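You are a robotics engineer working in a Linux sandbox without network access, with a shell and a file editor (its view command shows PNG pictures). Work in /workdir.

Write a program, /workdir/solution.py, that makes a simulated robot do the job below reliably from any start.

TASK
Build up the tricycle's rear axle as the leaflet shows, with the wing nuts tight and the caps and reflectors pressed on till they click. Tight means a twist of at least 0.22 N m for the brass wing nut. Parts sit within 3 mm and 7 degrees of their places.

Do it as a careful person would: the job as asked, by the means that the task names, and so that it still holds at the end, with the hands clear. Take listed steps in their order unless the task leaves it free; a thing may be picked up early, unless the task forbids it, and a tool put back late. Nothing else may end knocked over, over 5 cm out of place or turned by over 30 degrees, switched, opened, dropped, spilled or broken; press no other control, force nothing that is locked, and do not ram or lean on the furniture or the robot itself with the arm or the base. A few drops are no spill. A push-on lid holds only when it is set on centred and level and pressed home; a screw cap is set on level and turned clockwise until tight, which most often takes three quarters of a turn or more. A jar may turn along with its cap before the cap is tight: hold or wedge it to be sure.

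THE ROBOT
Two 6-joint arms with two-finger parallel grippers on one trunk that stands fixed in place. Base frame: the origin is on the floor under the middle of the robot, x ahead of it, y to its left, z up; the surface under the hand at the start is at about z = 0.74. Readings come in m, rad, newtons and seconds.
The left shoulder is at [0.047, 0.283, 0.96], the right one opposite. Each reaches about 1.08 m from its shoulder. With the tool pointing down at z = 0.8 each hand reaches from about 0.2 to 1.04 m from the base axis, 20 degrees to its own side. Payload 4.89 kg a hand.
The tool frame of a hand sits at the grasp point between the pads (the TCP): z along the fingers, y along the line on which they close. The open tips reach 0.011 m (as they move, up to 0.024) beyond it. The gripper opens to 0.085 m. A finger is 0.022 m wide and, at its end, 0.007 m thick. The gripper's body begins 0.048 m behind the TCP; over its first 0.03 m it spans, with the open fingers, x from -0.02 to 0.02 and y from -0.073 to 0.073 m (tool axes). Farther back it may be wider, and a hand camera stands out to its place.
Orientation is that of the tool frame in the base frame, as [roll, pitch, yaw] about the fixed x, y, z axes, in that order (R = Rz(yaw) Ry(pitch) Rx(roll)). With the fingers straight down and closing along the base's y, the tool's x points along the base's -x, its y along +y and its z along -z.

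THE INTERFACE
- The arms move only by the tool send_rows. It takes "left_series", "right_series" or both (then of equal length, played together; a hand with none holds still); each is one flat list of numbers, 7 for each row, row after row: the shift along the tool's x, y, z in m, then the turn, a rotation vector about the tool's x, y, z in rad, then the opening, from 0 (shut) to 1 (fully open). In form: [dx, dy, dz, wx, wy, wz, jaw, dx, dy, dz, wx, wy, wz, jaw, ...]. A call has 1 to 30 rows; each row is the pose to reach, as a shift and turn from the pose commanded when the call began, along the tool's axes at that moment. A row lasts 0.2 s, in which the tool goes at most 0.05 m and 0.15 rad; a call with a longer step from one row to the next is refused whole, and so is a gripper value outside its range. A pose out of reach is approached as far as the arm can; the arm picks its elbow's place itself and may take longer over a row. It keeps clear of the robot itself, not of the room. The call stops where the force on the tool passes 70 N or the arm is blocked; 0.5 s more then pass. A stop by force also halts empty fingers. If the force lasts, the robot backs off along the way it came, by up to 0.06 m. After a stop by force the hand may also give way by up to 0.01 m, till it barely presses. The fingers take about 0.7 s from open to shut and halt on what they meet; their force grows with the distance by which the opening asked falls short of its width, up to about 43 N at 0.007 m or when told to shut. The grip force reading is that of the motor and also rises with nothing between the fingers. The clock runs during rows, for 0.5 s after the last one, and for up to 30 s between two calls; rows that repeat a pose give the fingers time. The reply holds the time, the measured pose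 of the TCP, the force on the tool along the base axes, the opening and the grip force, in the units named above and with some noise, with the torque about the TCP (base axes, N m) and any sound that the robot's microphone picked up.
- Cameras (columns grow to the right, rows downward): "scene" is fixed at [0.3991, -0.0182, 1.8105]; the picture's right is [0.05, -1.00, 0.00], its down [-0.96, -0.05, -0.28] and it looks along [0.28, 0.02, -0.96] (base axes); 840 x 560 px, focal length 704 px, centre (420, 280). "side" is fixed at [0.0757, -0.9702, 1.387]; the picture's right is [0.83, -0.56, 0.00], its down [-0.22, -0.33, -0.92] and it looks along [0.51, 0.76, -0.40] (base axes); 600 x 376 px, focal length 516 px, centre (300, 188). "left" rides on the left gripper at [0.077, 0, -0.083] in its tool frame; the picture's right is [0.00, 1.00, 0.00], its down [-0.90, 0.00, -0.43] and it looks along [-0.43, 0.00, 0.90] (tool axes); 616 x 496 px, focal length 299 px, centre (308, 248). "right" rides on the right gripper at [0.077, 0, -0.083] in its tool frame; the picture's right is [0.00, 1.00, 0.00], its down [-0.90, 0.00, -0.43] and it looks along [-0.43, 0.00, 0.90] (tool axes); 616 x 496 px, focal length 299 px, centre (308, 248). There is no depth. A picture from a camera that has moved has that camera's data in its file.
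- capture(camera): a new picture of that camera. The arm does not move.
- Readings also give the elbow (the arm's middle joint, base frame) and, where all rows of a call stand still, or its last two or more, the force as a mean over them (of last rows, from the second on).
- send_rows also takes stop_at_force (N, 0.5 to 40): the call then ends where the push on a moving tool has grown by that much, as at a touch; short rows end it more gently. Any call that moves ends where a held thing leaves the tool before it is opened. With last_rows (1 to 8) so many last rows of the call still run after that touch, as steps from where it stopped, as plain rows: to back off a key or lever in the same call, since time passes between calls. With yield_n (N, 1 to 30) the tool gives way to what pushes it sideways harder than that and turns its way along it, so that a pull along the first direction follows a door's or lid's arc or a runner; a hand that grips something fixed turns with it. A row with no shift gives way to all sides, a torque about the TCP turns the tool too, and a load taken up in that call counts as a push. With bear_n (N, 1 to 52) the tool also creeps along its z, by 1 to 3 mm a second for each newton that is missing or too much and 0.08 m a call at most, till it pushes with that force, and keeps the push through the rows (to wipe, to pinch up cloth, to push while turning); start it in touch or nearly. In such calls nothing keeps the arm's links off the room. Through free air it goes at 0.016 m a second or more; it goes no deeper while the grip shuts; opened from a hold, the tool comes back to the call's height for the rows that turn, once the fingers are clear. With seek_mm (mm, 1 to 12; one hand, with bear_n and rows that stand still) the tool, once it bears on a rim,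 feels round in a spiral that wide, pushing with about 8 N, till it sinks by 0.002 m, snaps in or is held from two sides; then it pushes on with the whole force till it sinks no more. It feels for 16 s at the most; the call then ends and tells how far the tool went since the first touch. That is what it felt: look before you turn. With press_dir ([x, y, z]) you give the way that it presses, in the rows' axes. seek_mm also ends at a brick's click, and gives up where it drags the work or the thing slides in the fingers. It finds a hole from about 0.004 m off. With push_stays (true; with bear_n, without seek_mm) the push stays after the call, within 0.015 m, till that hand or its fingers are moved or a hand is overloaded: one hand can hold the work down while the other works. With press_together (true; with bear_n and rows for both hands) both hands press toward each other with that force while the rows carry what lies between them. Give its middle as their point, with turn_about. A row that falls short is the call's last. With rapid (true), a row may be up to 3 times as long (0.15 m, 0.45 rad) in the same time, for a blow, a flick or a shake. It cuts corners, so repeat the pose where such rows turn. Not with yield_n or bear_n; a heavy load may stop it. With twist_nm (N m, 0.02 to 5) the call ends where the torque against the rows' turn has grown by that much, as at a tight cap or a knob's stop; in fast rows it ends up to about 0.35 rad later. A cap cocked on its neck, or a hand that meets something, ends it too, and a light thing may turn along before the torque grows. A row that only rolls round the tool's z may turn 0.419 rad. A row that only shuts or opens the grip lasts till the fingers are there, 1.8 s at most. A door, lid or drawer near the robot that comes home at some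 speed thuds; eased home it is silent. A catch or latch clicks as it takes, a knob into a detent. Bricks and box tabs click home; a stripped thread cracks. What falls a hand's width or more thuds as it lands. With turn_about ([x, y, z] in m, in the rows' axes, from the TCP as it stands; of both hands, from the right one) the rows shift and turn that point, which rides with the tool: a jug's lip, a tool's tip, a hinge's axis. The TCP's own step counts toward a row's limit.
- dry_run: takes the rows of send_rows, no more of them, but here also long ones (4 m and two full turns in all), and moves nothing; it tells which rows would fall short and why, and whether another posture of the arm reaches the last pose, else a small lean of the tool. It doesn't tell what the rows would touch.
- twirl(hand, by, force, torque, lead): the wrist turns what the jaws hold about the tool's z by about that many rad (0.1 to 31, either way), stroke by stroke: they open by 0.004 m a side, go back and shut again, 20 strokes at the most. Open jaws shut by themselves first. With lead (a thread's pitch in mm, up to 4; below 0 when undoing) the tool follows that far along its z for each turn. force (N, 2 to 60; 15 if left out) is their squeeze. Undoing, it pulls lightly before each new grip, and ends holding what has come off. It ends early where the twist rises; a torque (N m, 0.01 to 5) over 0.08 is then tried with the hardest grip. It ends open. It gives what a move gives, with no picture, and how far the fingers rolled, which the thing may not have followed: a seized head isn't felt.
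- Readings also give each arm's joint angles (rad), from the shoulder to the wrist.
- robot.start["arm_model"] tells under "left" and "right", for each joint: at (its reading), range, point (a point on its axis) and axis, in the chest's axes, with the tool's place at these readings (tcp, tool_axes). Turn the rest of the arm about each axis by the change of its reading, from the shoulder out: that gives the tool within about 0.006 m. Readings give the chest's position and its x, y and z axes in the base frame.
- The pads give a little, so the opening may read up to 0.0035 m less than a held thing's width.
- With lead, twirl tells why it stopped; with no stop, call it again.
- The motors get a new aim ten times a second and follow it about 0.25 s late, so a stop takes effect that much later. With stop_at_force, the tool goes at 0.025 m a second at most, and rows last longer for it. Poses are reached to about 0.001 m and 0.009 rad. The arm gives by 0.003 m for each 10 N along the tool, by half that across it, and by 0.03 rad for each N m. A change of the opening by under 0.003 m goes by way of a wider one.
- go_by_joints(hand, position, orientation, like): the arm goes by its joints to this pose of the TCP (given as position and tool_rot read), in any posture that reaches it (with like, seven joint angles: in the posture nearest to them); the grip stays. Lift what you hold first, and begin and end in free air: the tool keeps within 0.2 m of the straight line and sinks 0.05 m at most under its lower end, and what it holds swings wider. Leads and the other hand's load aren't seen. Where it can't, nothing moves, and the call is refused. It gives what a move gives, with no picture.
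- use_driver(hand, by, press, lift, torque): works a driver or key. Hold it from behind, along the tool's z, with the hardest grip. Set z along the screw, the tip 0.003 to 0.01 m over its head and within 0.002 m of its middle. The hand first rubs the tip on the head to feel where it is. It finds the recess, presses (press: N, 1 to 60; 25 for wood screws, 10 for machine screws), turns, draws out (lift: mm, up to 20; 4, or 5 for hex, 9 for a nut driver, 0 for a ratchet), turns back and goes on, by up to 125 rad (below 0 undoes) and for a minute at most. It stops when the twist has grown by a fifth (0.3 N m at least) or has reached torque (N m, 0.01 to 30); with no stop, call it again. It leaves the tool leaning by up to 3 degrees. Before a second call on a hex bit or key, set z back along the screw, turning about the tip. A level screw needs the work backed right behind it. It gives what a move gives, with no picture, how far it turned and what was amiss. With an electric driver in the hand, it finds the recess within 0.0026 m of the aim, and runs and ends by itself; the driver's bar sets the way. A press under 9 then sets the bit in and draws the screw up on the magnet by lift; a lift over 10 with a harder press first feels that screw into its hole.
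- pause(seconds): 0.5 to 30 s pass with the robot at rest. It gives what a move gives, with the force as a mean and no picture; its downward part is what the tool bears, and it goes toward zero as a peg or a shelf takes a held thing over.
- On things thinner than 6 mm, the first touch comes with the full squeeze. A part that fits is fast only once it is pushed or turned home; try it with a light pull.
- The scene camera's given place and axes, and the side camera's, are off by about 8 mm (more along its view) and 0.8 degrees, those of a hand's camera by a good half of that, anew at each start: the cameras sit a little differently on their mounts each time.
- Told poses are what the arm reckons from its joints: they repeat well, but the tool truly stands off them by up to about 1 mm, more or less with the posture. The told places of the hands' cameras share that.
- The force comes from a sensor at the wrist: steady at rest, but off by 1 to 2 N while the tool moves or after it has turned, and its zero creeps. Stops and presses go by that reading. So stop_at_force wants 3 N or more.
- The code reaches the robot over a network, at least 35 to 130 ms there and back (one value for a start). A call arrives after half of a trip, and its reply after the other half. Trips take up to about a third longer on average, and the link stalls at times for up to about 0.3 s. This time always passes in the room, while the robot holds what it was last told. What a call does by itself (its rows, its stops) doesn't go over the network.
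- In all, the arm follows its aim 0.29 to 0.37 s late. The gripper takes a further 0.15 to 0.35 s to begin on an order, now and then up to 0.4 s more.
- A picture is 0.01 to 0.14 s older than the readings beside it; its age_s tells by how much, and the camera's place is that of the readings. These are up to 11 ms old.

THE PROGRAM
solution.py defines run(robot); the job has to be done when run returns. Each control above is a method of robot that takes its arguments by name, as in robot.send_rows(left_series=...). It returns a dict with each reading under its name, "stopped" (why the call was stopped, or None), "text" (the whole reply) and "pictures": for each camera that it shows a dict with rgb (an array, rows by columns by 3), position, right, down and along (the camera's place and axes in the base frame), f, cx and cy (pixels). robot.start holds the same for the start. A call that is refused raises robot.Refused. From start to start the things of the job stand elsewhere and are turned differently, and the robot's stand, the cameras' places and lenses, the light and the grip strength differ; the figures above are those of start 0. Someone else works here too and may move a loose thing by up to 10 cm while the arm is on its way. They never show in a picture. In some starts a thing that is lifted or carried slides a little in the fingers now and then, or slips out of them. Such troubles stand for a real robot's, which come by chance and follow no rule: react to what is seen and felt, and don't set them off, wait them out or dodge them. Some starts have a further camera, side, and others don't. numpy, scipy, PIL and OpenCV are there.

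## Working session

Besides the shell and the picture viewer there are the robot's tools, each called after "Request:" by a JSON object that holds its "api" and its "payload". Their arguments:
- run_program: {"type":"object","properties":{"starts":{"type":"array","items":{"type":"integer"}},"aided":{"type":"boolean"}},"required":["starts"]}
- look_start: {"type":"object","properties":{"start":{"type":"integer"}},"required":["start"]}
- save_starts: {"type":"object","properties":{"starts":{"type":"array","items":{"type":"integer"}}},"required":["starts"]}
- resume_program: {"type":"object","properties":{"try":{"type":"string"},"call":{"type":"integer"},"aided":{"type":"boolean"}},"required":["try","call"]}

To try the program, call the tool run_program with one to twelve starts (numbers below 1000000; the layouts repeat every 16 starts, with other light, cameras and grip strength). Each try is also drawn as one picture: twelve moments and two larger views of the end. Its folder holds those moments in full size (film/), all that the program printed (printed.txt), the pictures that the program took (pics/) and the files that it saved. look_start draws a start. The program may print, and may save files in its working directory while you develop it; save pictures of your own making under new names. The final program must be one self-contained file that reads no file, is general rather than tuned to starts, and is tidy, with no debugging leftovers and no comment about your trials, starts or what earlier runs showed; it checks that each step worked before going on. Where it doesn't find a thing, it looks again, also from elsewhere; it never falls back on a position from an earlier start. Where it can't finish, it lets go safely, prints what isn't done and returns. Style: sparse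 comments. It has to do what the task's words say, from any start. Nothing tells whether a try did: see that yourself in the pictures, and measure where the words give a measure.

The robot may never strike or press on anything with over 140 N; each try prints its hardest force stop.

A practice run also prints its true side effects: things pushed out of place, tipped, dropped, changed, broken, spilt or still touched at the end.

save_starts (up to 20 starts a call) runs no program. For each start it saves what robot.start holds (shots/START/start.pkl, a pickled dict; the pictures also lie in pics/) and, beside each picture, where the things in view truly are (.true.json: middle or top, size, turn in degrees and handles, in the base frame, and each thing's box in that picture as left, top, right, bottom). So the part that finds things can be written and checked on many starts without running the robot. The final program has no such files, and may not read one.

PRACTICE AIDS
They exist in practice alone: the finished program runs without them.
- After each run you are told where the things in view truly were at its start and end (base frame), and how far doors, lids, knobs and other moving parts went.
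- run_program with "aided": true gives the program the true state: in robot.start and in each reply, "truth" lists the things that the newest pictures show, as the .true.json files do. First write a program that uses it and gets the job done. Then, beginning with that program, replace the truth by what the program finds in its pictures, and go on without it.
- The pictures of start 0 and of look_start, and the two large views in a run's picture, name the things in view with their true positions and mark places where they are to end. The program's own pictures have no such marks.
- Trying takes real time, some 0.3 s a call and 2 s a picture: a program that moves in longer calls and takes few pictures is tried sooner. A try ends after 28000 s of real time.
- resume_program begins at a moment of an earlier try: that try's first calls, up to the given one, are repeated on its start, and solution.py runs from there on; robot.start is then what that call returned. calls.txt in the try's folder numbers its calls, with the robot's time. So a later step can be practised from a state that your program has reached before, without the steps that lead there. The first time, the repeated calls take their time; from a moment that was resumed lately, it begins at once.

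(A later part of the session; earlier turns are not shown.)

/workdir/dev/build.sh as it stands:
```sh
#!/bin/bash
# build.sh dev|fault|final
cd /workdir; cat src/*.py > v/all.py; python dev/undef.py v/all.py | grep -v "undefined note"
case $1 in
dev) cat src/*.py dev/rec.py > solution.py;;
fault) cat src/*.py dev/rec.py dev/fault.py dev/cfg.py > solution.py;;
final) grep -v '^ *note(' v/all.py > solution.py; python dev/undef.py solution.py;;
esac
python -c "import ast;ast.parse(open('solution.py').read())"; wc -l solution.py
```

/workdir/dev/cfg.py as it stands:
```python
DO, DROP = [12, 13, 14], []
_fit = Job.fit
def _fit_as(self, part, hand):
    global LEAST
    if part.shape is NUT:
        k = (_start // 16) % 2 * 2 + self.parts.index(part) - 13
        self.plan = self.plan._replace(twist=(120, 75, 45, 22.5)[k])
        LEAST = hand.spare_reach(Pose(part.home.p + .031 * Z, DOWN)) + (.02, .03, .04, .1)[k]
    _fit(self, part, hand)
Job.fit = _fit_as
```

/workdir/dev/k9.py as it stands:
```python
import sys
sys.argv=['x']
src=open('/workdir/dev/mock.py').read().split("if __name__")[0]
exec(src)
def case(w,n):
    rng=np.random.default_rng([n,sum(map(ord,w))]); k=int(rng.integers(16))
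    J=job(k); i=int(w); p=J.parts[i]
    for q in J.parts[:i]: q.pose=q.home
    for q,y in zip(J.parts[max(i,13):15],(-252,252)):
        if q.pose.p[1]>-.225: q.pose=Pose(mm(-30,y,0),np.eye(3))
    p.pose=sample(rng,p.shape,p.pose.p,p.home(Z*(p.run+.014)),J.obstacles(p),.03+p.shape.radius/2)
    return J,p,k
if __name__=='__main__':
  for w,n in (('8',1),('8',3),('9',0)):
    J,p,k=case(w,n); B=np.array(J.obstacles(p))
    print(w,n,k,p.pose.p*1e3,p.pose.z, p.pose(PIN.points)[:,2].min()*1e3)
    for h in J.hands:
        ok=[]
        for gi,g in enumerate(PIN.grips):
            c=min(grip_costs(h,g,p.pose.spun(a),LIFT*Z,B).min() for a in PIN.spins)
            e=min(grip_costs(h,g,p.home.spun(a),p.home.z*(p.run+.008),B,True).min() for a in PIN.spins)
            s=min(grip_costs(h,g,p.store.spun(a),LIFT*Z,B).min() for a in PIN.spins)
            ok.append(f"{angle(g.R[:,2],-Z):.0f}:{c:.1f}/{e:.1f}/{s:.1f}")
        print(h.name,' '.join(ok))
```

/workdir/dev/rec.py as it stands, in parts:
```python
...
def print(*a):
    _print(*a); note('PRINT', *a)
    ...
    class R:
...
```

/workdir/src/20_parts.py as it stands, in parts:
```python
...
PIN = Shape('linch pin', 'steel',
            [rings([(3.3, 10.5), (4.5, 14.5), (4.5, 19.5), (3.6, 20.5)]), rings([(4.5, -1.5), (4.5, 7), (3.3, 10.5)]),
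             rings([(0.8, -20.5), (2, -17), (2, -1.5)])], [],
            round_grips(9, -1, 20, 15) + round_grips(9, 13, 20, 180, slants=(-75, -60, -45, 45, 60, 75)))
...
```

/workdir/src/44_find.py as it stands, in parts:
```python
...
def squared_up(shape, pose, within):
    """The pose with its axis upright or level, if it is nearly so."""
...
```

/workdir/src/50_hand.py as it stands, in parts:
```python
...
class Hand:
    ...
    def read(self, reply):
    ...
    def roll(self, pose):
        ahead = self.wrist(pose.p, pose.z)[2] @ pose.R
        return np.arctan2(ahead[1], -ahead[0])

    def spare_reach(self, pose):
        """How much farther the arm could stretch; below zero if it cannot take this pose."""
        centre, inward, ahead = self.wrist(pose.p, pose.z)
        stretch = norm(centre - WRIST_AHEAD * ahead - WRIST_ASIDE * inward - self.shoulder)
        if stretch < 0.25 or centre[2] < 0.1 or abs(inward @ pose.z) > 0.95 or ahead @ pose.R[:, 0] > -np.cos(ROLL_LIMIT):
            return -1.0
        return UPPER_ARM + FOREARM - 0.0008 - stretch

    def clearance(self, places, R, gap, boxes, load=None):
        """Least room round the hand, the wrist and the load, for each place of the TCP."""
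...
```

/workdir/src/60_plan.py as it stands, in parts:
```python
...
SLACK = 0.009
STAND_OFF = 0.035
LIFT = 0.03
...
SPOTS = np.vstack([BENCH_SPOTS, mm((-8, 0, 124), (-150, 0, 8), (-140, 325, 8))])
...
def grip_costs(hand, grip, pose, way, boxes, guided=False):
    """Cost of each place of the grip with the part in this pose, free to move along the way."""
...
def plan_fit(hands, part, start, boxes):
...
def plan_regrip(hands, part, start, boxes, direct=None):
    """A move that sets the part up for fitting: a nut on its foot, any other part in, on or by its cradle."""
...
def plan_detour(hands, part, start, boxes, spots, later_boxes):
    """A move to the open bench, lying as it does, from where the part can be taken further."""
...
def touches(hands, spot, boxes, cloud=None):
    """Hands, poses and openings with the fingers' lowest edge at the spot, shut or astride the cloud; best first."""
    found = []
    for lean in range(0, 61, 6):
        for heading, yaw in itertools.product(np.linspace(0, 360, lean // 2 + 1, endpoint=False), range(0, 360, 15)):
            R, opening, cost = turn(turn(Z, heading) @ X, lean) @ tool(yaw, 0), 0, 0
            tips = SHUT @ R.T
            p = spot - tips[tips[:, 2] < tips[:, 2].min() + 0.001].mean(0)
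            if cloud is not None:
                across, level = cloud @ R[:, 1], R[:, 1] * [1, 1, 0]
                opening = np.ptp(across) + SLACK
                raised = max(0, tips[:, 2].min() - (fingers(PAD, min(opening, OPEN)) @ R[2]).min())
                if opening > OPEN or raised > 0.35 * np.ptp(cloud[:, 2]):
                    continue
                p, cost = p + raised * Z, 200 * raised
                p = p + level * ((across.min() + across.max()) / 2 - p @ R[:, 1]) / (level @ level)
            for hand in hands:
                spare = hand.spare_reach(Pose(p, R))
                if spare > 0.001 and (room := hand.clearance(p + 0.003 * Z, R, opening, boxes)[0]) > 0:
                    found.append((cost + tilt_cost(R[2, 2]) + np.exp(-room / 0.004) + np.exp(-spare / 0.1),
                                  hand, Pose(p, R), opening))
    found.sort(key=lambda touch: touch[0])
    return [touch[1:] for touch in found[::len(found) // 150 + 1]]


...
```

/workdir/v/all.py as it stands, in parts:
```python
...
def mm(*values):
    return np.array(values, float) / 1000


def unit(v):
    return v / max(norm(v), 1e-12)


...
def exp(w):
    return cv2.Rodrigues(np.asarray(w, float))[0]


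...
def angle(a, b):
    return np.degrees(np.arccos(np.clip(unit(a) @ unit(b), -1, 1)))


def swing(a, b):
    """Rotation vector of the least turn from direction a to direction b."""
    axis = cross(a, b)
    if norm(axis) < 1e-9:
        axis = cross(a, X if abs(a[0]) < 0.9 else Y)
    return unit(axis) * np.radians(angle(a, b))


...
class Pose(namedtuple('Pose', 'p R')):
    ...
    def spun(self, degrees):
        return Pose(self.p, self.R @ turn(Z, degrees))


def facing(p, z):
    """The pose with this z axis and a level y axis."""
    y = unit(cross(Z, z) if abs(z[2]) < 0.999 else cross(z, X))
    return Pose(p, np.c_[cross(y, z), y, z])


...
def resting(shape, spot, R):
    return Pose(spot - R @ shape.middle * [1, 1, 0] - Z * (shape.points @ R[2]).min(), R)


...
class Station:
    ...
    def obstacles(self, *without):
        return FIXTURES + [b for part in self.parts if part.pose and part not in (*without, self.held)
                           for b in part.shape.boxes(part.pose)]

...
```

```bash
cd /workdir && cat > dev/k10.py <<'EOF'
exec(open('/workdir/dev/k9.py').read().split("if __name__=='__main__':\n  for")[0])
J,p,k=case('8',1); B=np.array(J.obstacles(p)); h=J.hands[1]
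p.pose=resting(PIN,mm(-137,-458,0),p.pose.R)
for g in PIN.grips:
    c=[(round(grip_costs(h,g,p.pose.spun(a),LIFT*Z,B).min(),1),a) for a in PIN.spins]
    if min(c)[0]<99: print(round(angle(g.R[:,2],-Z)),[x for x in c if x[0]<99])
t=time.time()
print(plan_fit(J.hands,p,p.pose,B),time.time()-t); print(plan_regrip(J.hands,p,p.pose,B),time.time()-t); print(plan_detour(J.hands,p,p.pose,B,SPOTS,B),time.time()-t)
for g in PIN.grips:
    if abs(angle(g.R[:,2],-Z)-90)<1:
        for a in PIN.spins:
            pose=p.pose.spun(a); R=pose.R@g.R
            if R[2,2]<-.99:
                pl=pose(g.places); gap=g.width+SLACK
                path=pl.mean(0)+np.array([LIFT*Z,.6*LIFT*Z,-STAND_OFF*R[:,2],-.6*STAND_OFF*R[:,2]])
                print(a,round(angle(R[:,2],-Z)),'roll',round(np.degrees(h.roll(Pose(pl[0],R)))),[round(h.spare_reach(Pose(q,R)),3) for q in path],h.clearance(path,R,gap,B), sorted(set((pl[:,2]*1e3).round(1)))[:6], grip_costs(h,g,pose,LIFT*Z,B).min())
EOF
python dev/k10.py
```

```text
90 [(np.float64(1.3), 90)]
90 [(np.float64(1.3), 270)]
None 0.26284074783325195
None 0.5192775726318359
None 0.7698280811309814
90 0 roll -80 [np.float64(0.273), np.float64(0.275), np.float64(0.273), np.float64(0.275)] [0.02 0.01 0.03 0.02] [np.float64(20.8), np.float64(24.3), np.float64(25.3), np.float64(26.3)] 1.3175460815899298
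270 0 roll 102 [np.float64(0.273), np.float64(0.275), np.float64(0.273), np.float64(0.275)] [0.02 0.01 0.03 0.02] [np.float64(20.8), np.float64(24.3), np.float64(25.3), np.float64(26.3)] 1.3175460815899298
```

```bash
cd /workdir && cat src/44_find.py src/42_edges.py; grep -n "def resting" -A8 src/*.py; grep -n "def squared_up" -A12 src/*.py
```

```text
Fit = namedtuple('Fit', 'pose colour edges')


def socket_showing(views, shape, pose):
    """Above zero if the dark hole of a cap or reflector is at the end that this pose has it at."""
    votes = 0
    for view, end in itertools.product(views, (-1, 1) if shape in (CAP, REFLECTOR) else ()):
        face = Pose(pose(end * shape.points[:, 2].max() * Z), pose.R)
        hole, around = [np.percentile(view.sample(view.raw, face(rings([(r, 0), (r + 1, 0)]))).sum(1), 25) + 9 for r in (1.5, 6.5)]
        votes -= end * np.clip(np.log(around / hole) - 0.15, -0.2, 0.2) * ramp(end * pose.z @ unit(view.o - face.p), 0.15, 0.6)
    return votes


def squared_up(shape, pose, within):
    """The pose with its axis upright or level, if it is nearly so."""
    for axis in (Z, -Z, pose.z * [1, 1, 0]):
        if angle(pose.z, axis) < within:
            R = exp(swing(pose.z, axis)) @ pose.R
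            return Pose(pose(shape.middle) - R @ shape.middle, R)
    return pose


def floor_under(point):
    return np.r_[point[:2], max([0] + [b[1, 2] for b in FLOORS if ((b[0] < point) & (point < b[1]))[:2].all()])]


def resting(shape, spot, R):
    return Pose(spot - R @ shape.middle * [1, 1, 0] - Z * (shape.points @ R[2]).min(), R)


def find_pose(views, shape, middle, boxes, guesses):
    """Pose of a part that lies somehow near this spot, and how well its colour and its edges show."""
    def patches_at(spot):
        return [Patch(view, shape, spot, boxes) for view in views]

    def trial(patches, pose, turns, bonus):
        pose, edges = snap(views, shape, pose, boxes, turns=turns)
        colour, sunk = agreement(patches, pose), ramp(distance(pose(shape.points), FLOORS).min(), -0.0012, -0.006)
        return edges + colour + 0.3 * socket_showing(views, shape, pose) - 0.3 * sunk + bonus, pose, colour, turns

    trials = [trial(patches_at(guess(shape.middle)), guess, Z, 0.1) for guess in guesses]
    for _ in range(3):
        middle = centre_of(patches_at(middle), middle)
    patches = patches_at(middle)
    for tilt in (0, 45, 90) if shape.reversible or shape is TREAD else (0, 45, 90, 125, 180):
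        turns = [turn(Z, yaw) @ turn(X, tilt) for yaw in range(0, 360, 20)]
        poses = [Pose(middle - R @ shape.middle, R) for R in turns]
        costs = np.array([sum(norm(patch.misfit(pose, 3)) ** 2 for patch in patches) for pose in poses])
        dips = [k for k in costs.argsort() if costs[k] <= min(costs[k - 1], costs[k - len(costs) + 1])]
        for k in dips[:3 if tilt % 180 else 1]:
            trials.append(trial(patches, refine(patches, poses[k], np.eye(3)), np.eye(3), 0))
            if tilt % 90 == 0:
                square = refine(patches, poses[k], Z)
                for pose in square, resting(shape, floor_under(square(shape.middle)), square.R):
                    trials.append(trial(patches, pose, Z, 0.06))
    _, pose, colour, turns = max(trials, key=lambda trial: trial[0])
    if socket_showing(views, shape, pose) < -0.05:
        pose = pose @ Pose(np.zeros(3), DOWN)
    pose, edges = snap(views, shape, pose, boxes, turns=turns)
    return Fit(squared_up(shape, pose, 4), colour, edges)


CHART = lattice(range(-224, 290, 4), range(-660, 430, 4), (12, 128)).reshape(129, -1, 2, 3) / 1000


def chart_of(views, shape, boxes):
    """For each place just above the bench and the fixtures: how much of the part's colour it shows, and how well."""
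    chart, rests = np.zeros((2, CHART.size // 3)), distance(CHART.reshape(-1, 3) - 0.014 * Z, FIXTURES) < 0
    points, grown = CHART.reshape(-1, 3)[rests], np.array(boxes) + [mm(-3, -3, -3), mm(3, 3, 1)]
    for view in views:
        seen, sure = colour_map(view, shape.colour)
        share = view.sample(sure, points) * ~hidden(view.o, points, grown) / norm(points - view.o, axis=1) ** 2
        chart[:, rests] += share * view.sample(cv2.blur(seen ** 2, (3, 3)), points), share
    return chart.reshape(2, *CHART.shape[:3])


def likely_spots(chart, shape):
    total, weight = [cv2.GaussianBlur(layer, (0, 0), shape.radius / 0.016) for layer in chart]
    score = total / (weight + 3)
    peaks = (score == ndimage.maximum_filter(score, (11, 11, 1))) & (score > 0.12)
    return sorted(zip(score[peaks], CHART[peaks]), key=lambda peak: -peak[0])


def edge_points(view, shape, pose, boxes):
    """Points on the part's outline and rims that the view shows, with their normals in the picture."""
    pieces = [pose(piece) for piece in shape.pieces]
    corners = [view.project(piece) for piece in pieces]
    loops = [piece[hull_of(uv)] for piece, uv in zip(pieces, corners)]
    facing_us = pose.z @ unit(view.o - pose.p)
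    loops += [pose(rim) for rim in shape.rims if facing_us * np.sign(rim[0, 2] - shape.middle[2]) > 0.25]
    spacing, found = max(2, 0.07 * shape.radius * view.f / norm(view.o - pose.p)), []
    for k, loop in enumerate(loops):
        loop = np.vstack([loop, loop[:1]])
        sides = np.diff(view.project(loop), axis=0)
        along = np.r_[0, np.cumsum(norm(sides, axis=1))]
        at = np.arange(0.1, min(along[-1], 200 * spacing), spacing)
        points = np.array([np.interp(at, along, column) for column in loop.T]).T
        sides, uv = sides[np.searchsorted(along, at) - 1], view.project(points)
        shown = (view.sample(view.no_finger, points) > 0) & ~hidden(view.o, points + 0.015 * (view.o - points), boxes)
        for other in corners[:k] + corners[k + 1:] if k < len(pieces) else []:
            shown &= outside(uv, other) > 0.5
        found.append(np.c_[points, sides[:, ::-1] * [1, -1] / norm(sides, axis=1, keepdims=True)][shown])
    return np.split(np.vstack(found), [3], axis=1)


def edge_strength(view, points, normals, offsets):
    """From 0 to 1: how plain an edge lies at each of these pixel offsets from each point."""
    across = np.r_[offsets[0] - [1.5, 1, 0.5], offsets, offsets[-1] + [0.5, 1, 1.5]]
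    lines = view.project(points)[:, None] + across[:, None] * normals[:, None]
    tones = np.mean([cv2.remap(view.tones, np.float32(lines + aside * normals[:, None, ::-1] * [1, -1]), None,
                               cv2.INTER_CUBIC, borderMode=cv2.BORDER_REPLICATE) for aside in (-1, 0, 1)], 0)
    steps = norm(tones[:, 4:] - tones[:, :-4], axis=2)
    crest = steps[:, 1:-1] >= np.maximum(steps[:, 2:], steps[:, :-2])
    return crest * steps[:, 1:-1] ** 2 / (steps[:, 1:-1] ** 2 + 0.15 ** 2)


def snap(views, shape, pose, boxes, shifts=np.eye(3), turns=np.eye(3), reaches=(5, 4, 3, 2, 2, 1.5, 1.2, 1.2)):
    """Draws the pose onto the edges in the views; also gives the share of its edges that are seen."""
    shifts, turns = np.reshape(shifts, (-1, 3)), np.reshape(turns, (-1, 3)) / shape.radius
    offsets, share = np.arange(-10, 10.1, 0.5), 0
    for reach in reaches:
        middle, rows, strengths = pose(shape.middle), [], []
        for view in views:
            points, normals = edge_points(view, shape, pose, boxes)
            if len(points):
                c = (points - view.o) @ view.R
                slope = np.c_[normals, -(normals * c[:, :2]).sum(1) / c[:, 2]] @ view.R.T * view.f / c[:, 2:]
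                rows.append(np.c_[slope @ shifts.T, np.cross(points - middle, slope) @ turns.T])
                strengths.append(edge_strength(view, points, normals, offsets))
        if not rows:
            return pose, 0
        rows, likely = np.vstack(rows), np.vstack(strengths) * np.exp(-0.5 * (offsets / reach) ** 2)
        weights, share = likely.max(1), likely.max(1).mean()
        v = np.linalg.solve(rows.T * weights @ rows + 2e6 * np.eye(rows.shape[1]),
                            rows.T * weights @ offsets[likely.argmax(1)])
        R = exp(v[len(shifts):] @ turns)
        pose = Pose(middle + v[:len(shifts)] @ shifts + R @ (pose.p - middle), R @ pose.R)
    return pose, share
src/44_find.py:29:def resting(shape, spot, R):
src/44_find.py-30-    return Pose(spot - R @ shape.middle * [1, 1, 0] - Z * (shape.points @ R[2]).min(), R)
src/44_find.py-31-
src/44_find.py-32-
src/44_find.py-33-def find_pose(views, shape, middle, boxes, guesses):
src/44_find.py-34-    """Pose of a part that lies somehow near this spot, and how well its colour and its edges show."""
src/44_find.py-35-    def patches_at(spot):
src/44_find.py-36-        return [Patch(view, shape, spot, boxes) for view in views]
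src/44_find.py-37-
src/44_find.py:16:def squared_up(shape, pose, within):
src/44_find.py-17-    """The pose with its axis upright or level, if it is nearly so."""
src/44_find.py-18-    for axis in (Z, -Z, pose.z * [1, 1, 0]):
src/44_find.py-19-        if angle(pose.z, axis) < within:
src/44_find.py-20-            R = exp(swing(pose.z, axis)) @ pose.R
src/44_find.py-21-            return Pose(pose(shape.middle) - R @ shape.middle, R)
src/44_find.py-22-    return pose
src/44_find.py-23-
src/44_find.py-24-
src/44_find.py-25-def floor_under(point):
src/44_find.py-26-    return np.r_[point[:2], max([0] + [b[1, 2] for b in FLOORS if ((b[0] < point) & (point < b[1]))[:2].all()])]
src/44_find.py-27-
src/44_find.py-28-
```

```bash
cd /workdir && cat dev/ed.py && python - <<'EOF'
exec(open('dev/ed.py').read())
s=open('src/44_find.py').read()
a=s.index('    for axis in (Z, -Z, pose.z * [1, 1, 0]):'); b=s.index('def floor_under')
s=s[:a]+'''    axis = next((axis for axis in (Z, -Z, unit(pose.z * [1, 1, 0])) if angle(pose.z, axis) < within), pose.z)
    R = facing(pose.p, axis).R if len(shape.spins) > 2 else exp(swing(pose.z, axis)) @ pose.R
    return Pose(pose(shape.middle) - R @ shape.middle, R)


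'''+s[b:]
open('src/44_find.py','w').write(s)
s=open('src/60_plan.py').read()
s=s.replace("p, cost = p + raised * Z, 200 * raised","p, cost = p + raised * Z, 200 * raised + 20 * opening")
open('src/60_plan.py','w').write(s)
s=open('dev/mock.py').read()
s=s.replace("        return P\ndef note","        return squared_up(sh,P,4)\ndef note")
open('dev/mock.py','w').write(s)
EOF
(time python dev/mock.py 14 8 9 2>&1 | cut -c1-260) > v/m1.txt 2>&1 &
(time python dev/mock.py 8 0 10 15 2>&1 | cut -c1-260) > v/m2.txt 2>&1; wait; cat v/m1.txt v/m2.txt
```

```text
def sub(f,a,b,n=1):
    s=open(f).read(); assert s.count(a)>=1,(f,a); open(f,'w').write(s.replace(a,b) if n==0 else s.replace(a,b,n))
def between(f,a,b,new):
    s=open(f).read(); i=s.index(a); j=s.index(b,i) if b else len(s); open(f,'w').write(s[:i]+new+s[j:])
 8#7 2:55,-126/90 FAIL:ot_get_at_it
8 r13>r3 Dr21>r13>r3 DDr14>r3 Dr20>r14>r3 Dr13>r3 r13>r3 r13>r3 r15 r13>r4 r14 Dr13>r3 r14>r3 r14>r3
 9#1 3:-2,126/90 FAIL:ot_get_at_it
 9#4 3:17,140/90 FAIL:ot_get_at_it
 9#5 11:-15,107/90 FAIL:ot_get_at_it
 9#6 14:-41,-31/90 FAIL:ot_get_at_it
 9#7 12:9,98/90 FAIL:ot_get_at_it
 9#13 15:-73,26/90 D D D D D D D D D D D D D D FAIL:_14_attempts
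9 DDl20>r15>l4 Dr14>l4 DDr14>l4 r13>l4 Dr20>r13>l4 r13>l4 r13>l4 r13>l4

real	5m43.256s
user	5m39.451s
sys	0m0.142s
 0#7 13:56,-85/90 FAIL:ot_get_at_it
0 r8 Dr3 r19>r4 Dr3 r8 r6 r7
10 l3 l9>l1 l7 l3 l2 Dl3 l3 l7
15 r16>r10>r1 r8 r8 r5 r4 r16>r10>r1 r7 r8

real	1m26.720s
user	1m25.208s
sys	0m0.102s
```

```bash
cd /workdir && cat dev/rec.py && dev/build.sh final && cp solution.py v/final_a.py && awk 'length>130' solution.py | wc -l && awk 'length>120' solution.py | wc -l
```

```text
import pickle, time, json, inspect, sys
np.set_printoptions(precision=1, suppress=True, linewidth=200)
_look, _shots, _jobs, _log = Hand.look, [], [], open('log.txt', 'w')
def _say(pl):
    a, b = pl.start @ pl.grip, pl.end @ pl.grip
    return f"{pl.cost:.1f} {pl.hand.name} w{pl.width*1e3:.0f} off {(~pl.grip).p*1e3} tilt {angle(a.z,-Z):.0f}>{angle(b.z,-Z):.0f} turn {np.degrees(norm(log(a.R.T@b.R))):.0f} to {pl.end.p*1e3}"
def note(*a):
    t = max([h.reply['t'] for h in _jobs[0].hands] + [0])
    _log.write(f'{t:6.1f} ' + ' '.join(_say(x) if isinstance(x, Plan) else f'{x:.4g}' if isinstance(x, (float, np.floating)) else str(x)[:200] for x in a) + '\n'); _log.flush()
_print = print
def print(*a):
    _print(*a); note('PRINT', *a)
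_init = Job.__init__
def _job_init(self, robot):
    _init(self, robot); _jobs.append(self)
    cap = robot.capture
    class R:
        def __getattr__(s, k): return getattr(robot, k)
        def capture(s, **kw):
            r = cap(**kw); self.truth = r.get('truth'); return r
    self.robot = R()
Job.__init__ = _job_init
def _saving_look(self, *a, **k):
    v = _look(self, *a, **k)
    f = sys._getframe(1); who = []; part = pose = None
    while f and len(who) < 4:
        who.append(f.f_code.co_name)
        if part is None: part = f.f_locals.get('part') or f.f_locals.get('nut')
        if pose is None and f.f_code.co_name == 'sight': pose = tuple(f.f_locals['pose'])
        f = f.f_back
    job = _jobs[0]
    _shots.append(dict(n=len(_shots), hand=self.name, who=who, part=job.parts.index(part) if part in job.parts else None, expect=pose, p=self.pose.p, R=self.pose.R, gap=self.gap, frame=self.frame, seat=self.seat, gain=self.gain,
                       poses=[q.pose and tuple(q.pose) for q in job.parts], truth=job.truth, t=self.reply['t'], tag=''))
    pickle.dump(_shots, open('shots.pkl', 'wb'))
    return v
Hand.look = _saving_look
_cal = Hand.calibrate
def _calibrate(self):
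    r = _cal(self); note('frame', self.name, self.frame * 1e3, self.seat * 1e3); return r
Hand.calibrate = _calibrate
_play = Hand.play
def _traced_play(self, *a, **k):
    try:
        return _play(self, *a, **k)
    finally:
        _trace.write(f"{self.reply['t']:6.1f} {self.name} {sys._getframe(1).f_code.co_name}<{sys._getframe(2).f_code.co_name} {self.pose.p*1e3} F{self.force} T{self.torque*100} gap {self.gap*1e3:.1f} {' '.join(l for l in self.reply['text'].split(chr(10)) if l.startswith('heard'))} {self.stopped or ''}\n"); _trace.flush()
_trace = open('trace.txt', 'w')
Hand.play = _traced_play
unknown attrs {'capture', 'stop', 'x', '_replace', 'Refused', 'send_rows'}
unused {'__init__', '__matmul__', '__call__', '__invert__'}
unknown attrs {'send_rows', 'Refused', '_replace', 'x', 'stop', 'capture'}
unused {'__init__', '__invert__', '__matmul__', '__call__'}
1640 solution.py
2
22
```

Request:
{"api": "run_program", "payload": {"starts": [177,179,180,181]}}

```text
start 177: the program ran to its end; ended at 876 s after 382 calls; force stops 0; side effects: none; picture: runs/024_start177/film.png
truly, at the start (base frame, m): axle spacer middle [0.643, 0.03, 0.757], turned 0.0 degrees; axle washer middle [0.643, 0.08, 0.763], turned 0.0 degrees; axle washer middle [0.643, 0.12, 0.763], turned 0.0 degrees; repainted wheel middle [0.85, 0.34, 0.82], turned 0.0 degrees; linch pin middle [0.7, -0.285, 0.772], turned -90.0 degrees; axle spacer middle [0.643, -0.05, 0.757], turned 0.0 degrees; axle washer middle [0.643, -0.1, 0.763], turned 0.0 degrees; axle washer middle [0.643, -0.14, 0.763], turned 0.0 degrees; repainted wheel middle [0.85, -0.36, 0.82], turned 0.0 degrees; linch pin middle [0.7, -0.385, 0.772], turned -90.0 degrees; rubber tread middle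 [0.66, 0.315, 0.764], turned -90.0 degrees; axle cap middle [0.643, 0.17, 0.762], turned 0.0 degrees; tail reflector middle [0.642, -0.28, 0.761], turned -90.0 degrees; brass wing nut middle [0.819, -0.165, 0.751], turned -175.0 degrees; axle cap middle [0.643, -0.19, 0.762], turned 0.0 degrees; tail reflector middle [0.642, -0.39, 0.761], turned -90.0 degrees
truly, at the end (base frame, m): axle spacer middle [0.797, 0.087, 0.84], turned 0.0 degrees; axle washer middle [0.797, 0.1, 0.84], turned 0.0 degrees; axle washer middle [0.797, 0.141, 0.84], turned 0.0 degrees; repainted wheel middle [0.797, 0.121, 0.839], turned 0.0 degrees; linch pin middle [0.798, 0.147, 0.846], turned -90.0 degrees; axle spacer middle [0.797, -0.107, 0.84], turned 0.0 degrees; axle washer middle [0.797, -0.12, 0.84], turned 0.0 degrees; axle washer middle [0.797, -0.161, 0.84], turned 0.0 degrees; repainted wheel middle [0.797, -0.14, 0.839], turned 0.0 degrees; linch pin middle [0.798, -0.168, 0.846], turned -90.0 degrees; rubber tread middle [0.796, -0.011, 0.861], turned -90.0 degrees; axle cap middle [0.797, 0.163, 0.84], turned 0.0 degrees; tail reflector middle [0.735, 0.038, 0.842], turned -90.0 degrees; brass wing nut middle [0.797, 0.048, 0.875], turned -107.0 degrees; axle cap middle [0.797, -0.183, 0.84], turned 0.0 degrees; tail reflector middle [0.735, -0.058, 0.842], turned -90.0 degrees
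The rear axle is built up.

start 179: the program ran to its end; ended at 569 s after 291 calls; force stops 0; side effects: none; picture: runs/024_start179/film.png
truly, at the start (base frame, m): axle spacer middle [0.743, 0.18, 0.757], turned 0.0 degrees; axle washer middle [0.743, 0.23, 0.763], turned 0.0 degrees; axle washer middle [0.743, 0.27, 0.763], turned 0.0 degrees; repainted wheel middle [0.95, 0.49, 0.82], turned 0.0 degrees; linch pin middle [0.8, -0.135, 0.772], turned -90.0 degrees; axle spacer middle [0.743, 0.1, 0.757], turned 0.0 degrees; axle washer middle [0.743, 0.05, 0.763], turned 0.0 degrees; axle washer middle [0.743, 0.01, 0.763], turned 0.0 degrees; repainted wheel middle [0.95, -0.21, 0.82], turned 0.0 degrees; linch pin middle [0.8, -0.235, 0.772], turned -90.0 degrees; rubber tread middle [0.76, 0.465, 0.764], turned -90.0 degrees; axle cap middle [0.743, 0.32, 0.762], turned 0.0 degrees; tail reflector middle [0.742, -0.13, 0.761], turned -90.0 degrees; brass wing nut middle [0.819, -0.004, 0.751], turned -106.0 degrees; axle cap middle [0.743, -0.04, 0.762], turned 0.0 degrees; tail reflector middle [0.742, -0.24, 0.761], turned -90.0 degrees
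truly, at the end (base frame, m): axle spacer middle [0.897, 0.237, 0.84], turned 0.0 degrees; axle washer middle [0.897, 0.309, 0.84], turned -4.0 degrees; axle washer middle [0.743, 0.27, 0.763], turned 0.0 degrees; repainted wheel middle [0.95, 0.49, 0.82], turned 0.0 degrees; linch pin middle [0.8, -0.135, 0.772], turned -90.0 degrees; axle spacer middle [0.897, 0.043, 0.84], turned 0.0 degrees; axle washer middle [0.743, 0.05, 0.763], turned 0.0 degrees; axle washer middle [0.743, 0.01, 0.763], turned 0.0 degrees; repainted wheel middle [0.95, -0.21, 0.82], turned 0.0 degrees; linch pin middle [0.8, -0.235, 0.772], turned -90.0 degrees; rubber tread middle [0.76, 0.465, 0.764], turned -90.0 degrees; axle cap middle [0.743, 0.32, 0.762], turned 0.0 degrees; tail reflector middle [0.742, -0.13, 0.761], turned -90.0 degrees; brass wing nut middle [0.87, -0.111, 0.751], turned -106.0 degrees; axle cap middle [0.743, -0.04, 0.762], turned 0.0 degrees; tail reflector middle [0.742, -0.24, 0.761], turned -90.0 degrees
left washer: the part has slipped in the left hand
left washer: the part has slipped in the left hand
left washer: the part has slipped in the left hand
left washer: the fingers have missed it
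left washer: it does not slide home
Stopped: the left washer is nowhere to be seen.
Not done: left washer, right washer, right wheel, left wheel, left washer, right washer, right linch pin, left linch pin, left cap, right cap, tread, left wing nut, right wing nut, right reflector, left reflector.

start 180: the program ran to its end; ended at 940 s after 478 calls; force stops 0; side effects: none; picture: runs/024_start180/film.png
truly, at the start (base frame, m): axle spacer middle [0.693, 0.18, 0.757], turned 0.0 degrees; axle washer middle [0.693, 0.23, 0.763], turned 0.0 degrees; axle washer middle [0.693, 0.27, 0.763], turned 0.0 degrees; repainted wheel middle [0.9, 0.49, 0.82], turned 0.0 degrees; linch pin middle [0.75, -0.135, 0.772], turned -90.0 degrees; axle spacer middle [0.693, 0.1, 0.757], turned 0.0 degrees; axle washer middle [0.693, 0.05, 0.763], turned 0.0 degrees; axle washer middle [0.693, 0.01, 0.763], turned 0.0 degrees; repainted wheel middle [0.9, -0.21, 0.82], turned 0.0 degrees; linch pin middle [0.75, -0.235, 0.772], turned -90.0 degrees; rubber tread middle [0.71, 0.465, 0.764], turned -90.0 degrees; axle cap middle [0.693, 0.319, 0.762], turned 0.0 degrees; tail reflector middle [0.692, -0.13, 0.761], turned -90.0 degrees; brass wing nut middle [0.636, -0.164, 0.747], turned 103.0 degrees; axle cap middle [0.693, -0.04, 0.762], turned 0.0 degrees; tail reflector middle [0.692, -0.24, 0.761], turned -90.0 degrees
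truly, at the end (base frame, m): axle spacer middle [0.847, 0.237, 0.84], turned 0.0 degrees; axle washer middle [0.847, 0.25, 0.84], turned 0.0 degrees; axle washer middle [0.847, 0.29, 0.84], turned 0.0 degrees; repainted wheel middle [0.847, 0.27, 0.84], turned 0.0 degrees; linch pin middle [0.846, 0.298, 0.846], turned -90.0 degrees; axle spacer middle [0.847, 0.043, 0.84], turned 0.0 degrees; axle washer middle [0.847, 0.029, 0.84], turned 0.0 degrees; axle washer middle [0.847, -0.011, 0.84], turned 0.0 degrees; repainted wheel middle [0.847, 0.009, 0.84], turned 0.0 degrees; linch pin middle [0.848, -0.018, 0.846], turned -90.0 degrees; rubber tread middle [0.846, 0.139, 0.861], turned -90.0 degrees; axle cap middle [0.847, 0.313, 0.84], turned 0.0 degrees; tail reflector middle [0.785, 0.188, 0.842], turned -90.0 degrees; brass wing nut middle [0.847, 0.082, 0.875], turned -174.0 degrees; axle cap middle [0.847, -0.033, 0.84], turned 0.0 degrees; tail reflector middle [0.785, 0.092, 0.842], turned -90.0 degrees
The rear axle is built up.

start 181: the program ran to its end; ended at 940 s after 397 calls; force stops 0; side effects: none; picture: runs/024_start181/film.png
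truly, at the start (base frame, m): axle spacer middle [0.643, 0.13, 0.757], turned 0.0 degrees; axle washer middle [0.643, 0.18, 0.763], turned 0.0 degrees; axle washer middle [0.643, 0.22, 0.763], turned 0.0 degrees; repainted wheel middle [0.85, 0.44, 0.82], turned 0.0 degrees; linch pin middle [0.7, -0.185, 0.772], turned -90.0 degrees; axle spacer middle [0.643, 0.05, 0.757], turned 0.0 degrees; axle washer middle [0.643, 0.0, 0.763], turned 0.0 degrees; axle washer middle [0.643, -0.04, 0.763], turned 0.0 degrees; repainted wheel middle [0.85, -0.26, 0.82], turned 0.0 degrees; linch pin middle [0.7, -0.285, 0.772], turned -90.0 degrees; rubber tread middle [0.66, 0.415, 0.764], turned -90.0 degrees; axle cap middle [0.643, 0.269, 0.762], turned 0.0 degrees; tail reflector middle [0.642, -0.18, 0.761], turned -90.0 degrees; brass wing nut middle [0.854, -0.119, 0.751], turned -112.0 degrees; axle cap middle [0.643, -0.09, 0.762], turned 0.0 degrees; tail reflector middle [0.642, -0.29, 0.761], turned -90.0 degrees
truly, at the end (base frame, m): axle spacer middle [0.797, 0.187, 0.84], turned 0.0 degrees; axle washer middle [0.797, 0.2, 0.84], turned 0.0 degrees; axle washer middle [0.797, 0.24, 0.84], turned 0.0 degrees; repainted wheel middle [0.797, 0.22, 0.839], turned 0.0 degrees; linch pin middle [0.798, 0.248, 0.846], turned -90.0 degrees; axle spacer middle [0.797, -0.007, 0.84], turned 0.0 degrees; axle washer middle [0.797, -0.021, 0.84], turned 0.0 degrees; axle washer middle [0.797, -0.061, 0.84], turned 0.0 degrees; repainted wheel middle [0.797, -0.041, 0.84], turned 0.0 degrees; linch pin middle [0.797, -0.068, 0.846], turned -90.0 degrees; rubber tread middle [0.797, 0.09, 0.861], turned -90.0 degrees; axle cap middle [0.797, 0.263, 0.84], turned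 0.0 degrees; tail reflector middle [0.735, 0.138, 0.842], turned -90.0 degrees; brass wing nut middle [0.797, 0.148, 0.875], turned 16.0 degrees; axle cap middle [0.797, -0.083, 0.84], turned 0.0 degrees; tail reflector middle [0.735, 0.042, 0.842], turned -90.0 degrees
tread: the right arm has fallen short
The rear axle is built up.
```

View /workdir/runs/024_start179/film.png

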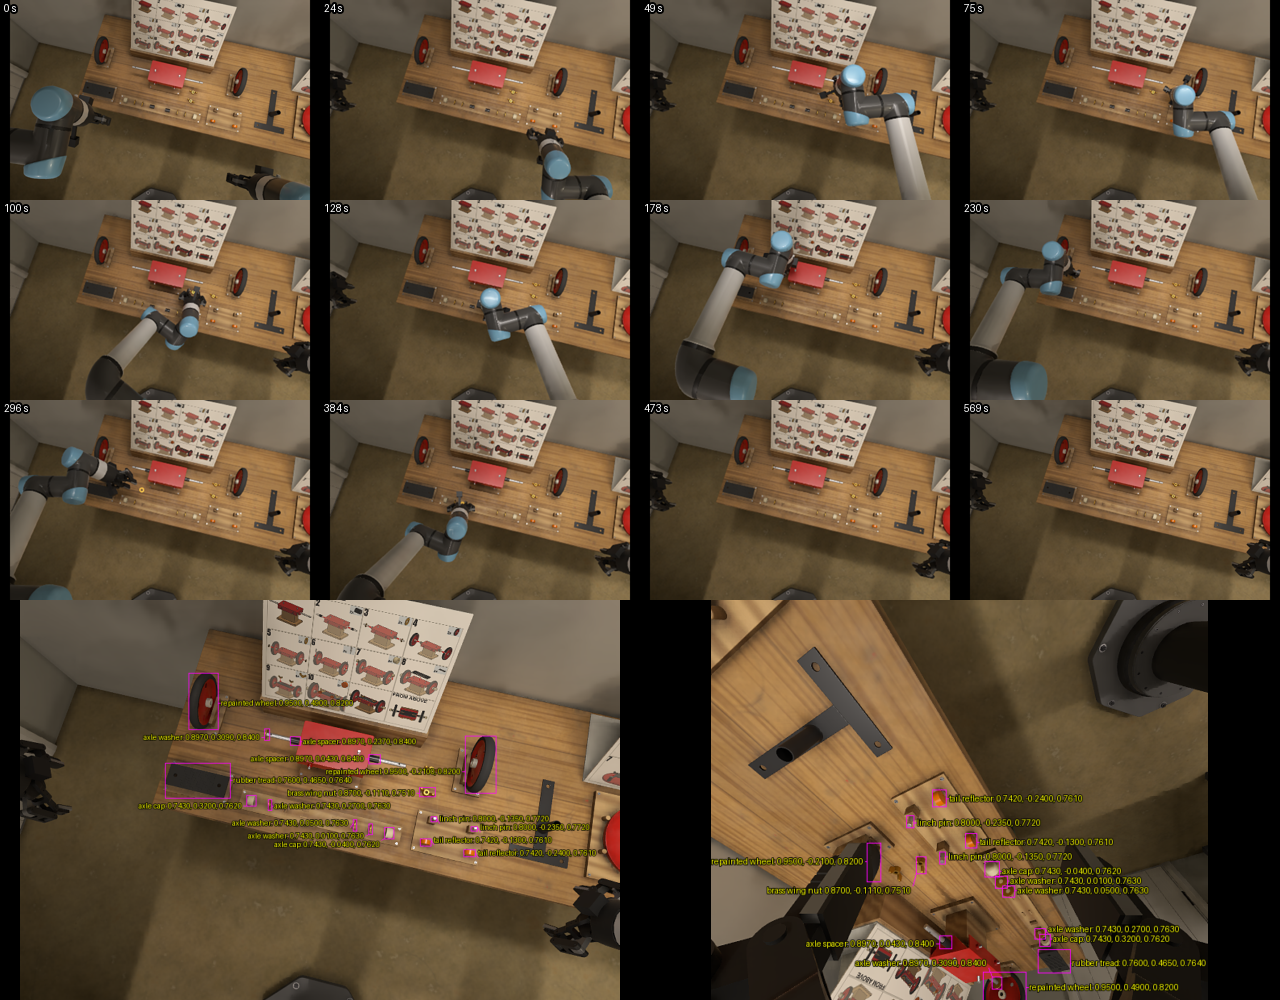

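```bash
cd /workdir && dev/build.sh dev >/dev/null; head -5 runs/024_start179/calls.txt | cut -c1-200; cat dev/lg.py dev/w.sh dev/sh.py dev/zoom.py
```

```text
1 3.5 s send_rows
2 5.6 s send_rows
3 5.7 s capture
4 9.1 s send_rows
5 9.2 s capture
import sys,glob,re
# condensed logs: lg.py RUN [all]
for d in sorted(glob.glob(f'/workdir/runs/{sys.argv[1]}*')):
    L=open(d+'/log.txt').read().split('\n'); print('==',d[14:],L[-2][:7]); hot=0
    for l in L:
        w=l.split()
        if len(w)<2: continue
        if w[1]=='PRINT': hot=int(sys.argv[2]) if len(sys.argv)>2 else 0
        show=w[1]=='PRINT' or hot>0 or (len(sys.argv)>3 and re.search(sys.argv[3],l))
        hot-=w[1]!='PRINT'
        if show: print(re.sub(r'\[ ','[',re.sub(' +',' ',l))[:150])
#!/bin/bash
# w.sh RUN t0 t1 : log and trace merged
awk -v a=$2 -v b=$3 '$1>=a && $1<=b' /workdir/runs/$1/log.txt /workdir/runs/$1/trace.txt | sort -s -n -k1,1 | grep -v "views_of" | sed -E 's/ +/ /g; s/\[ /[/g; s/ \]/]/g; s/stopped in row ([0-9]+)[^:]*: (.{22}).*/STOP \2/; s/the force on the tool/F/; s/T\[[^]]*\] //; s/wing nut/N/' | cut -c1-140
exec(open('/workdir/dev/lib.py').read())
# sh.py RUN scale t1 t2 ... : pictures nearest these times
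S=load_run('runs/'+sys.argv[1]); k=float(sys.argv[2]); T=[]
for t in map(float,sys.argv[3:]):
    s=min(S,key=lambda s:abs(s['t']-t)); im=cv2.resize(np.ascontiguousarray(picture(s['file'])['rgb']),None,fx=k,fy=k,interpolation=cv2.INTER_AREA); cv2.putText(im,f"{s['t']}",(2,12),0,.4,(255,255,0)); T.append(im)
show(T,min(len(T),int(1600/(616*k))))
exec(open('/workdir/dev/lib.py').read())
# zoom.py RUN x y z radius t0 t1 [x y z radius t0 t1 ...]: crops round a spot
S=load_run('runs/'+sys.argv[1]); T=[]
for x,y,z,r,a,b in np.array(sys.argv[2:],float).reshape(-1,6):
    for s in S:
        if a<=s['t']<=b:
            v=view_of(s); c=mm(x,y,z); t=crop(v.raw,v.project(c),r/1e3*v.f/norm(c-v.o),190,cv2.INTER_CUBIC); cv2.putText(t,f"{s['t']}",(2,12),0,.4,(255,255,0)); T.append(t)
show(T,min(len(T),8))
```

Request:
{"api": "run_program", "payload": {"starts": [179], "aided": true}}

```text
start 179: the program ran to its end; ended at 995 s after 452 calls; force stops 0; side effects: none; picture: runs/025_start179/film.png
truly, at the start (base frame, m): axle spacer middle [0.743, 0.18, 0.757], turned 0.0 degrees; axle washer middle [0.743, 0.23, 0.763], turned 0.0 degrees; axle washer middle [0.743, 0.27, 0.763], turned 0.0 degrees; repainted wheel middle [0.95, 0.49, 0.82], turned 0.0 degrees; linch pin middle [0.8, -0.135, 0.772], turned -90.0 degrees; axle spacer middle [0.743, 0.1, 0.757], turned 0.0 degrees; axle washer middle [0.743, 0.05, 0.763], turned 0.0 degrees; axle washer middle [0.743, 0.01, 0.763], turned 0.0 degrees; repainted wheel middle [0.95, -0.21, 0.82], turned 0.0 degrees; linch pin middle [0.8, -0.235, 0.772], turned -90.0 degrees; rubber tread middle [0.76, 0.465, 0.764], turned -90.0 degrees; axle cap middle [0.743, 0.32, 0.762], turned 0.0 degrees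; tail reflector middle [0.742, -0.13, 0.761], turned -90.0 degrees; brass wing nut middle [0.819, -0.004, 0.751], turned -106.0 degrees; axle cap middle [0.743, -0.04, 0.762], turned 0.0 degrees; tail reflector middle [0.742, -0.24, 0.761], turned -90.0 degrees
truly, at the end (base frame, m): axle spacer middle [0.897, 0.237, 0.84], turned 0.0 degrees; axle washer middle [0.897, 0.25, 0.84], turned 0.0 degrees; axle washer middle [0.897, 0.291, 0.84], turned 0.0 degrees; repainted wheel middle [0.897, 0.27, 0.84], turned 0.0 degrees; linch pin middle [0.898, 0.298, 0.846], turned -60.0 degrees; axle spacer middle [0.897, 0.043, 0.84], turned 0.0 degrees; axle washer middle [0.897, 0.03, 0.84], turned 0.0 degrees; axle washer middle [0.897, -0.011, 0.84], turned 0.0 degrees; repainted wheel middle [0.897, 0.01, 0.84], turned 0.0 degrees; linch pin middle [0.897, -0.018, 0.846], turned -90.0 degrees; rubber tread middle [0.897, 0.139, 0.861], turned -90.0 degrees; axle cap middle [0.897, 0.313, 0.84], turned 0.0 degrees; tail reflector middle [0.835, 0.188, 0.842], turned -90.0 degrees; brass wing nut middle [0.897, 0.082, 0.875], turned 89.0 degrees; axle cap middle [0.897, -0.033, 0.84], turned 0.0 degrees; tail reflector middle [0.835, 0.092, 0.842], turned -90.0 degrees
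right reflector: the part has slipped in the right hand
The rear axle is built up.
```

```bash
cd /workdir && ls runs/024_start179 runs/024_start179/pics | head -20 | tr '\n' ' '; echo; awk '$2>125 && $2<340 {printf "%s:%s%s ", $1,$2,($4=="capture"?"C":"")}' runs/024_start179/calls.txt; echo; cat runs/024_start179/pics/$(ls runs/024_start179/pics | grep json | sed -n 20p) | head -c 600; cat dev/lib.py
```

```text
runs/024_start179: calls.txt film film.png pics printed.txt solution.py  runs/024_start179/pics: 000_left.json 000_left.png 000_right.json 000_right.png 000_scene.json 000_scene.png 000_side.json 000_side.png 004_left.json 004_left.png 006_left.json 
63:127.8 64:129.5 65:131.6 66:136.4 67:136.5C 68:137.7 69:140.6 70:145.9 71:147.4 72:149.2 73:149.2C 74:153.1 75:156.4 76:156.5C 77:159.7 78:161.2 79:163.3 80:168.1 81:168.2C 82:169.3 83:172.3 84:177.8 85:179.1 86:180.8 87:180.9C 88:185.4 89:185.5C 90:188.7 91:190.2 92:192.3 93:196.4 94:197.6 95:199.3 96:201.0 97:203.1 98:203.2C 99:206.3 100:206.4C 101:210.2 102:210.3C 103:213.6 104:213.7C 105:217.3 106:217.3C 107:220.3 108:220.4C 109:230.3 110:230.4C 111:231.6 112:234.3 113:237.0 114:238.5 115:240.5 116:244.4 117:246.7 118:247.8 119:249.6 120:251.3 121:253.4 122:253.5C 123:256.2 124:256.3C 125:260.9 126:261.0C 127:264.2 128:264.3C 129:267.0 130:267.1C 131:270.6 132:270.7C 133:274.3 134:274.4C 135:280.1 136:280.2C 137:281.3 138:284.1 139:285.6 140:287.5 141:291.4 142:292.5 143:294.2 144:295.9 145:298.4 146:298.5C 147:301.0 148:301.1C 149:303.9 150:304.0C 151:308.8 152:308.9C 153:315.3 154:315.4C 155:318.1 156:318.2C 157:327.2 158:327.3C 159:328.5 160:331.2 161:333.3 162:334.4 163:336.1 164:338.3 
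{"position": [0.8158, -0.2112, 0.8617], "right": [-1.0, 0.0053, -0.0021], "down": [-0.0002, 0.3309, 0.9437], "along": [0.0057, 0.9437, -0.3309], "f": 299.2, "cx": 308.0, "cy": 248.0, "age_s": 0.051}import glob, pickle, json, time, sys, os
for _f in sorted(glob.glob('/workdir/src/*.py')): exec(compile(open(_f).read(), _f, 'exec'))
note=lambda *a: None
np.set_printoptions(precision=2, suppress=True, linewidth=170)
def trueO(s):
    for t in json.load(open(f'/workdir/shots/{s%16}/pics/000_scene.true.json'))['things']:
        if 'reflector' in t['name']: return np.array([t['centre'][0]+.158,t['centre'][1]+.27,.74])
def show(T,cols,f='/workdir/v/a.png'):
    T=T+[T[0]*0]*(-len(T)%cols)
    cv2.imwrite(f,np.vstack([np.hstack(T[i:i+cols]) for i in range(0,len(T),cols)])[...,::-1])
def load_run(d):
    shots = pickle.load(open(d + '/shots.pkl', 'rb'))
    files = [f for f in sorted(glob.glob(d + '/pics/*.png')) if not os.path.basename(f).startswith('000') and ('left' in f or 'right' in f)]
    assert len(files) == len(shots), (len(files), len(shots))
    for s, f in zip(shots, files): s['file'] = f
    return shots
def picture(f):
    j = json.load(open(f[:-4] + '.json')); j['rgb'] = cv2.imread(f)[..., ::-1]
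    return j
def view_of(s, frame=None, seat=None):
    return View(picture(s['file']), s['frame'] if frame is None else frame, s['seat'] if seat is None else seat, s['gain'])
SECOND = [(-204,-14),(-30,-228),(-15,-420),(-130,-150),(-59,-130),(-78,-166),(-40,-267),(175,-259),(-12,-180),(-185,-427),(-215,-380),(-197,-451),(26,-430),(-76,-185),(-94,-146),(-41,-220)]
FIRST = [(21,-188),(19,-155),(178,-261),(-81,-145),(-214,-304),(54,-209),(-97,-214),(-178,-434),(-70,-428),(-151,-231),(154,-280),(18,-425),(-111,-442),(-48,-126),(-63,-198),(-143,-327)]
def crop(im,uv,r,out=200,interp=cv2.INTER_LINEAR):
    s=out/(2*r); return cv2.warpAffine(np.ascontiguousarray(im),np.array([[s,0,-(uv[0]-r)*s],[0,s,-(uv[1]-r)*s]]),(out,out),flags=interp)
_view_of=view_of
def view_of(s,frame=None,seat=None):
    v=_view_of(s,frame,seat); P=Pose(s['p'],s['R'])
    if frame is not None:
        P=~Pose(frame[:3],exp(Z*frame[3]))@Pose(s['frame'][:3],exp(Z*s['frame'][3]))@P
    v.no_finger=v.mask([f for pts in (PAD,np.vstack([PAD[PAD[:,2]<-0.012],KNUCKLE])) for f in np.split(P(fingers(pts,s['gap'])),2)],.001)
    return v
def overlay(v,shape,P,out=200,mask=False,grow=1.4):
    c=P(shape.middle); uv=v.project(c); r=grow*shape.radius*v.f/norm(c-v.o)
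    im=v.raw
    if mask:
        a,b=colour_map(v,shape.colour); im=np.dstack([a,a,1-b])*255
    t=crop(im.astype(np.uint8),uv,r,out)
    for piece in shape.pieces:
        h=cv2.convexHull((((v.project(P(piece))-uv+r)*out/(2*r))*16).astype(np.int32)); cv2.polylines(t,[h],True,(0,255,255) if not mask else (255,0,0),1,cv2.LINE_AA,4)
    return t
class Fake:
    def __init__(s,k): s.start=pickle.load(open(f'/workdir/shots/{k%16}/start.pkl','rb'))
def fake_hands(k,obst,O=None):
    r=Fake(k); return [Hand(r,r.start,n,s,np.r_[trueO(k) if O is None else O,0],obst) for n,s in (('left',1),('right',-1))]
def say(pl):
    if not pl: return 'NONE'
    a,b=pl.start@pl.grip,pl.end@pl.grip
    return f"{pl.cost:.1f} {pl.hand.name} w{pl.width*1e3:.0f} slant {np.degrees(np.arctan2(-pl.grip.R[2,0],-pl.grip.R[2,2])):.0f} off {(~pl.grip).p*1e3} z {a.z} {b.z if angle(a.z,b.z)>1 else ''} turn {np.degrees(norm(log(a.R.T@b.R))):.0f} spare {pl.hand.spare_reach(a)*1e3:.0f} {pl.hand.spare_reach(b)*1e3:.0f}"
def near_views(S,i,n,where='store',P=leaflet(),sep=18,cone=30):
    C=[]; tgt=getattr(P[i],where)
    for s in S:
        q=s['poses'][i]
        if q is None or norm(q[0]-tgt.p)>.001 or (s['part']==i and s['who'][2]=='fit' and where=='store'): continue
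        H=Pose(s['p'],s['R']); c=(~H)(tgt.p)-CAMERA
        if angle(c,np.array([-.2,0,1]))<cone: C.append((norm(c),s['n'],s,unit(H(CAMERA)-tgt.p)))
    used=[];out=[]
    for d,_,s,w in sorted(C):
        if len(used)<n and all(angle(w,u)>sep for u in used): used.append(w); out.append(s)
    return out
KEY={'spacer':'spacer','washer':'washer','wheel':'wheel','linch pin':'pin','cap':'cap','tread':'tread','wing nut':'nut','reflector':'reflector'}
def cases(name=''):
    """(run, part index, close-up shots, true centre, true tilt, all shots)"""
    P=leaflet(); out=[]
    for d in sorted(glob.glob('/workdir/runs/016_*')):
        k=int(d[-2:]); S=load_run(d); O=trueO(k)
        for i in sorted({s['part'] for s in S if s['who'][0]=='run' and s['part'] is not None}):
            if name not in P[i].shape.name: continue
            C=[s for s in S if s['who'][0]=='run' and s['part']==i]
            c=[(np.array(t['centre'])-O,t['tilt']) for s in C for t in s['truth'] if KEY[P[i].shape.name] in t['name']]
            c=[x for x in c if x[0][2]>-.01 and not any(j!=i and q.shape is P[i].shape and norm(q.store.p-x[0])<.013 for j,q in enumerate(P))]
            if c: out.append((k,i,C,*c[0],S))
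    return out
```

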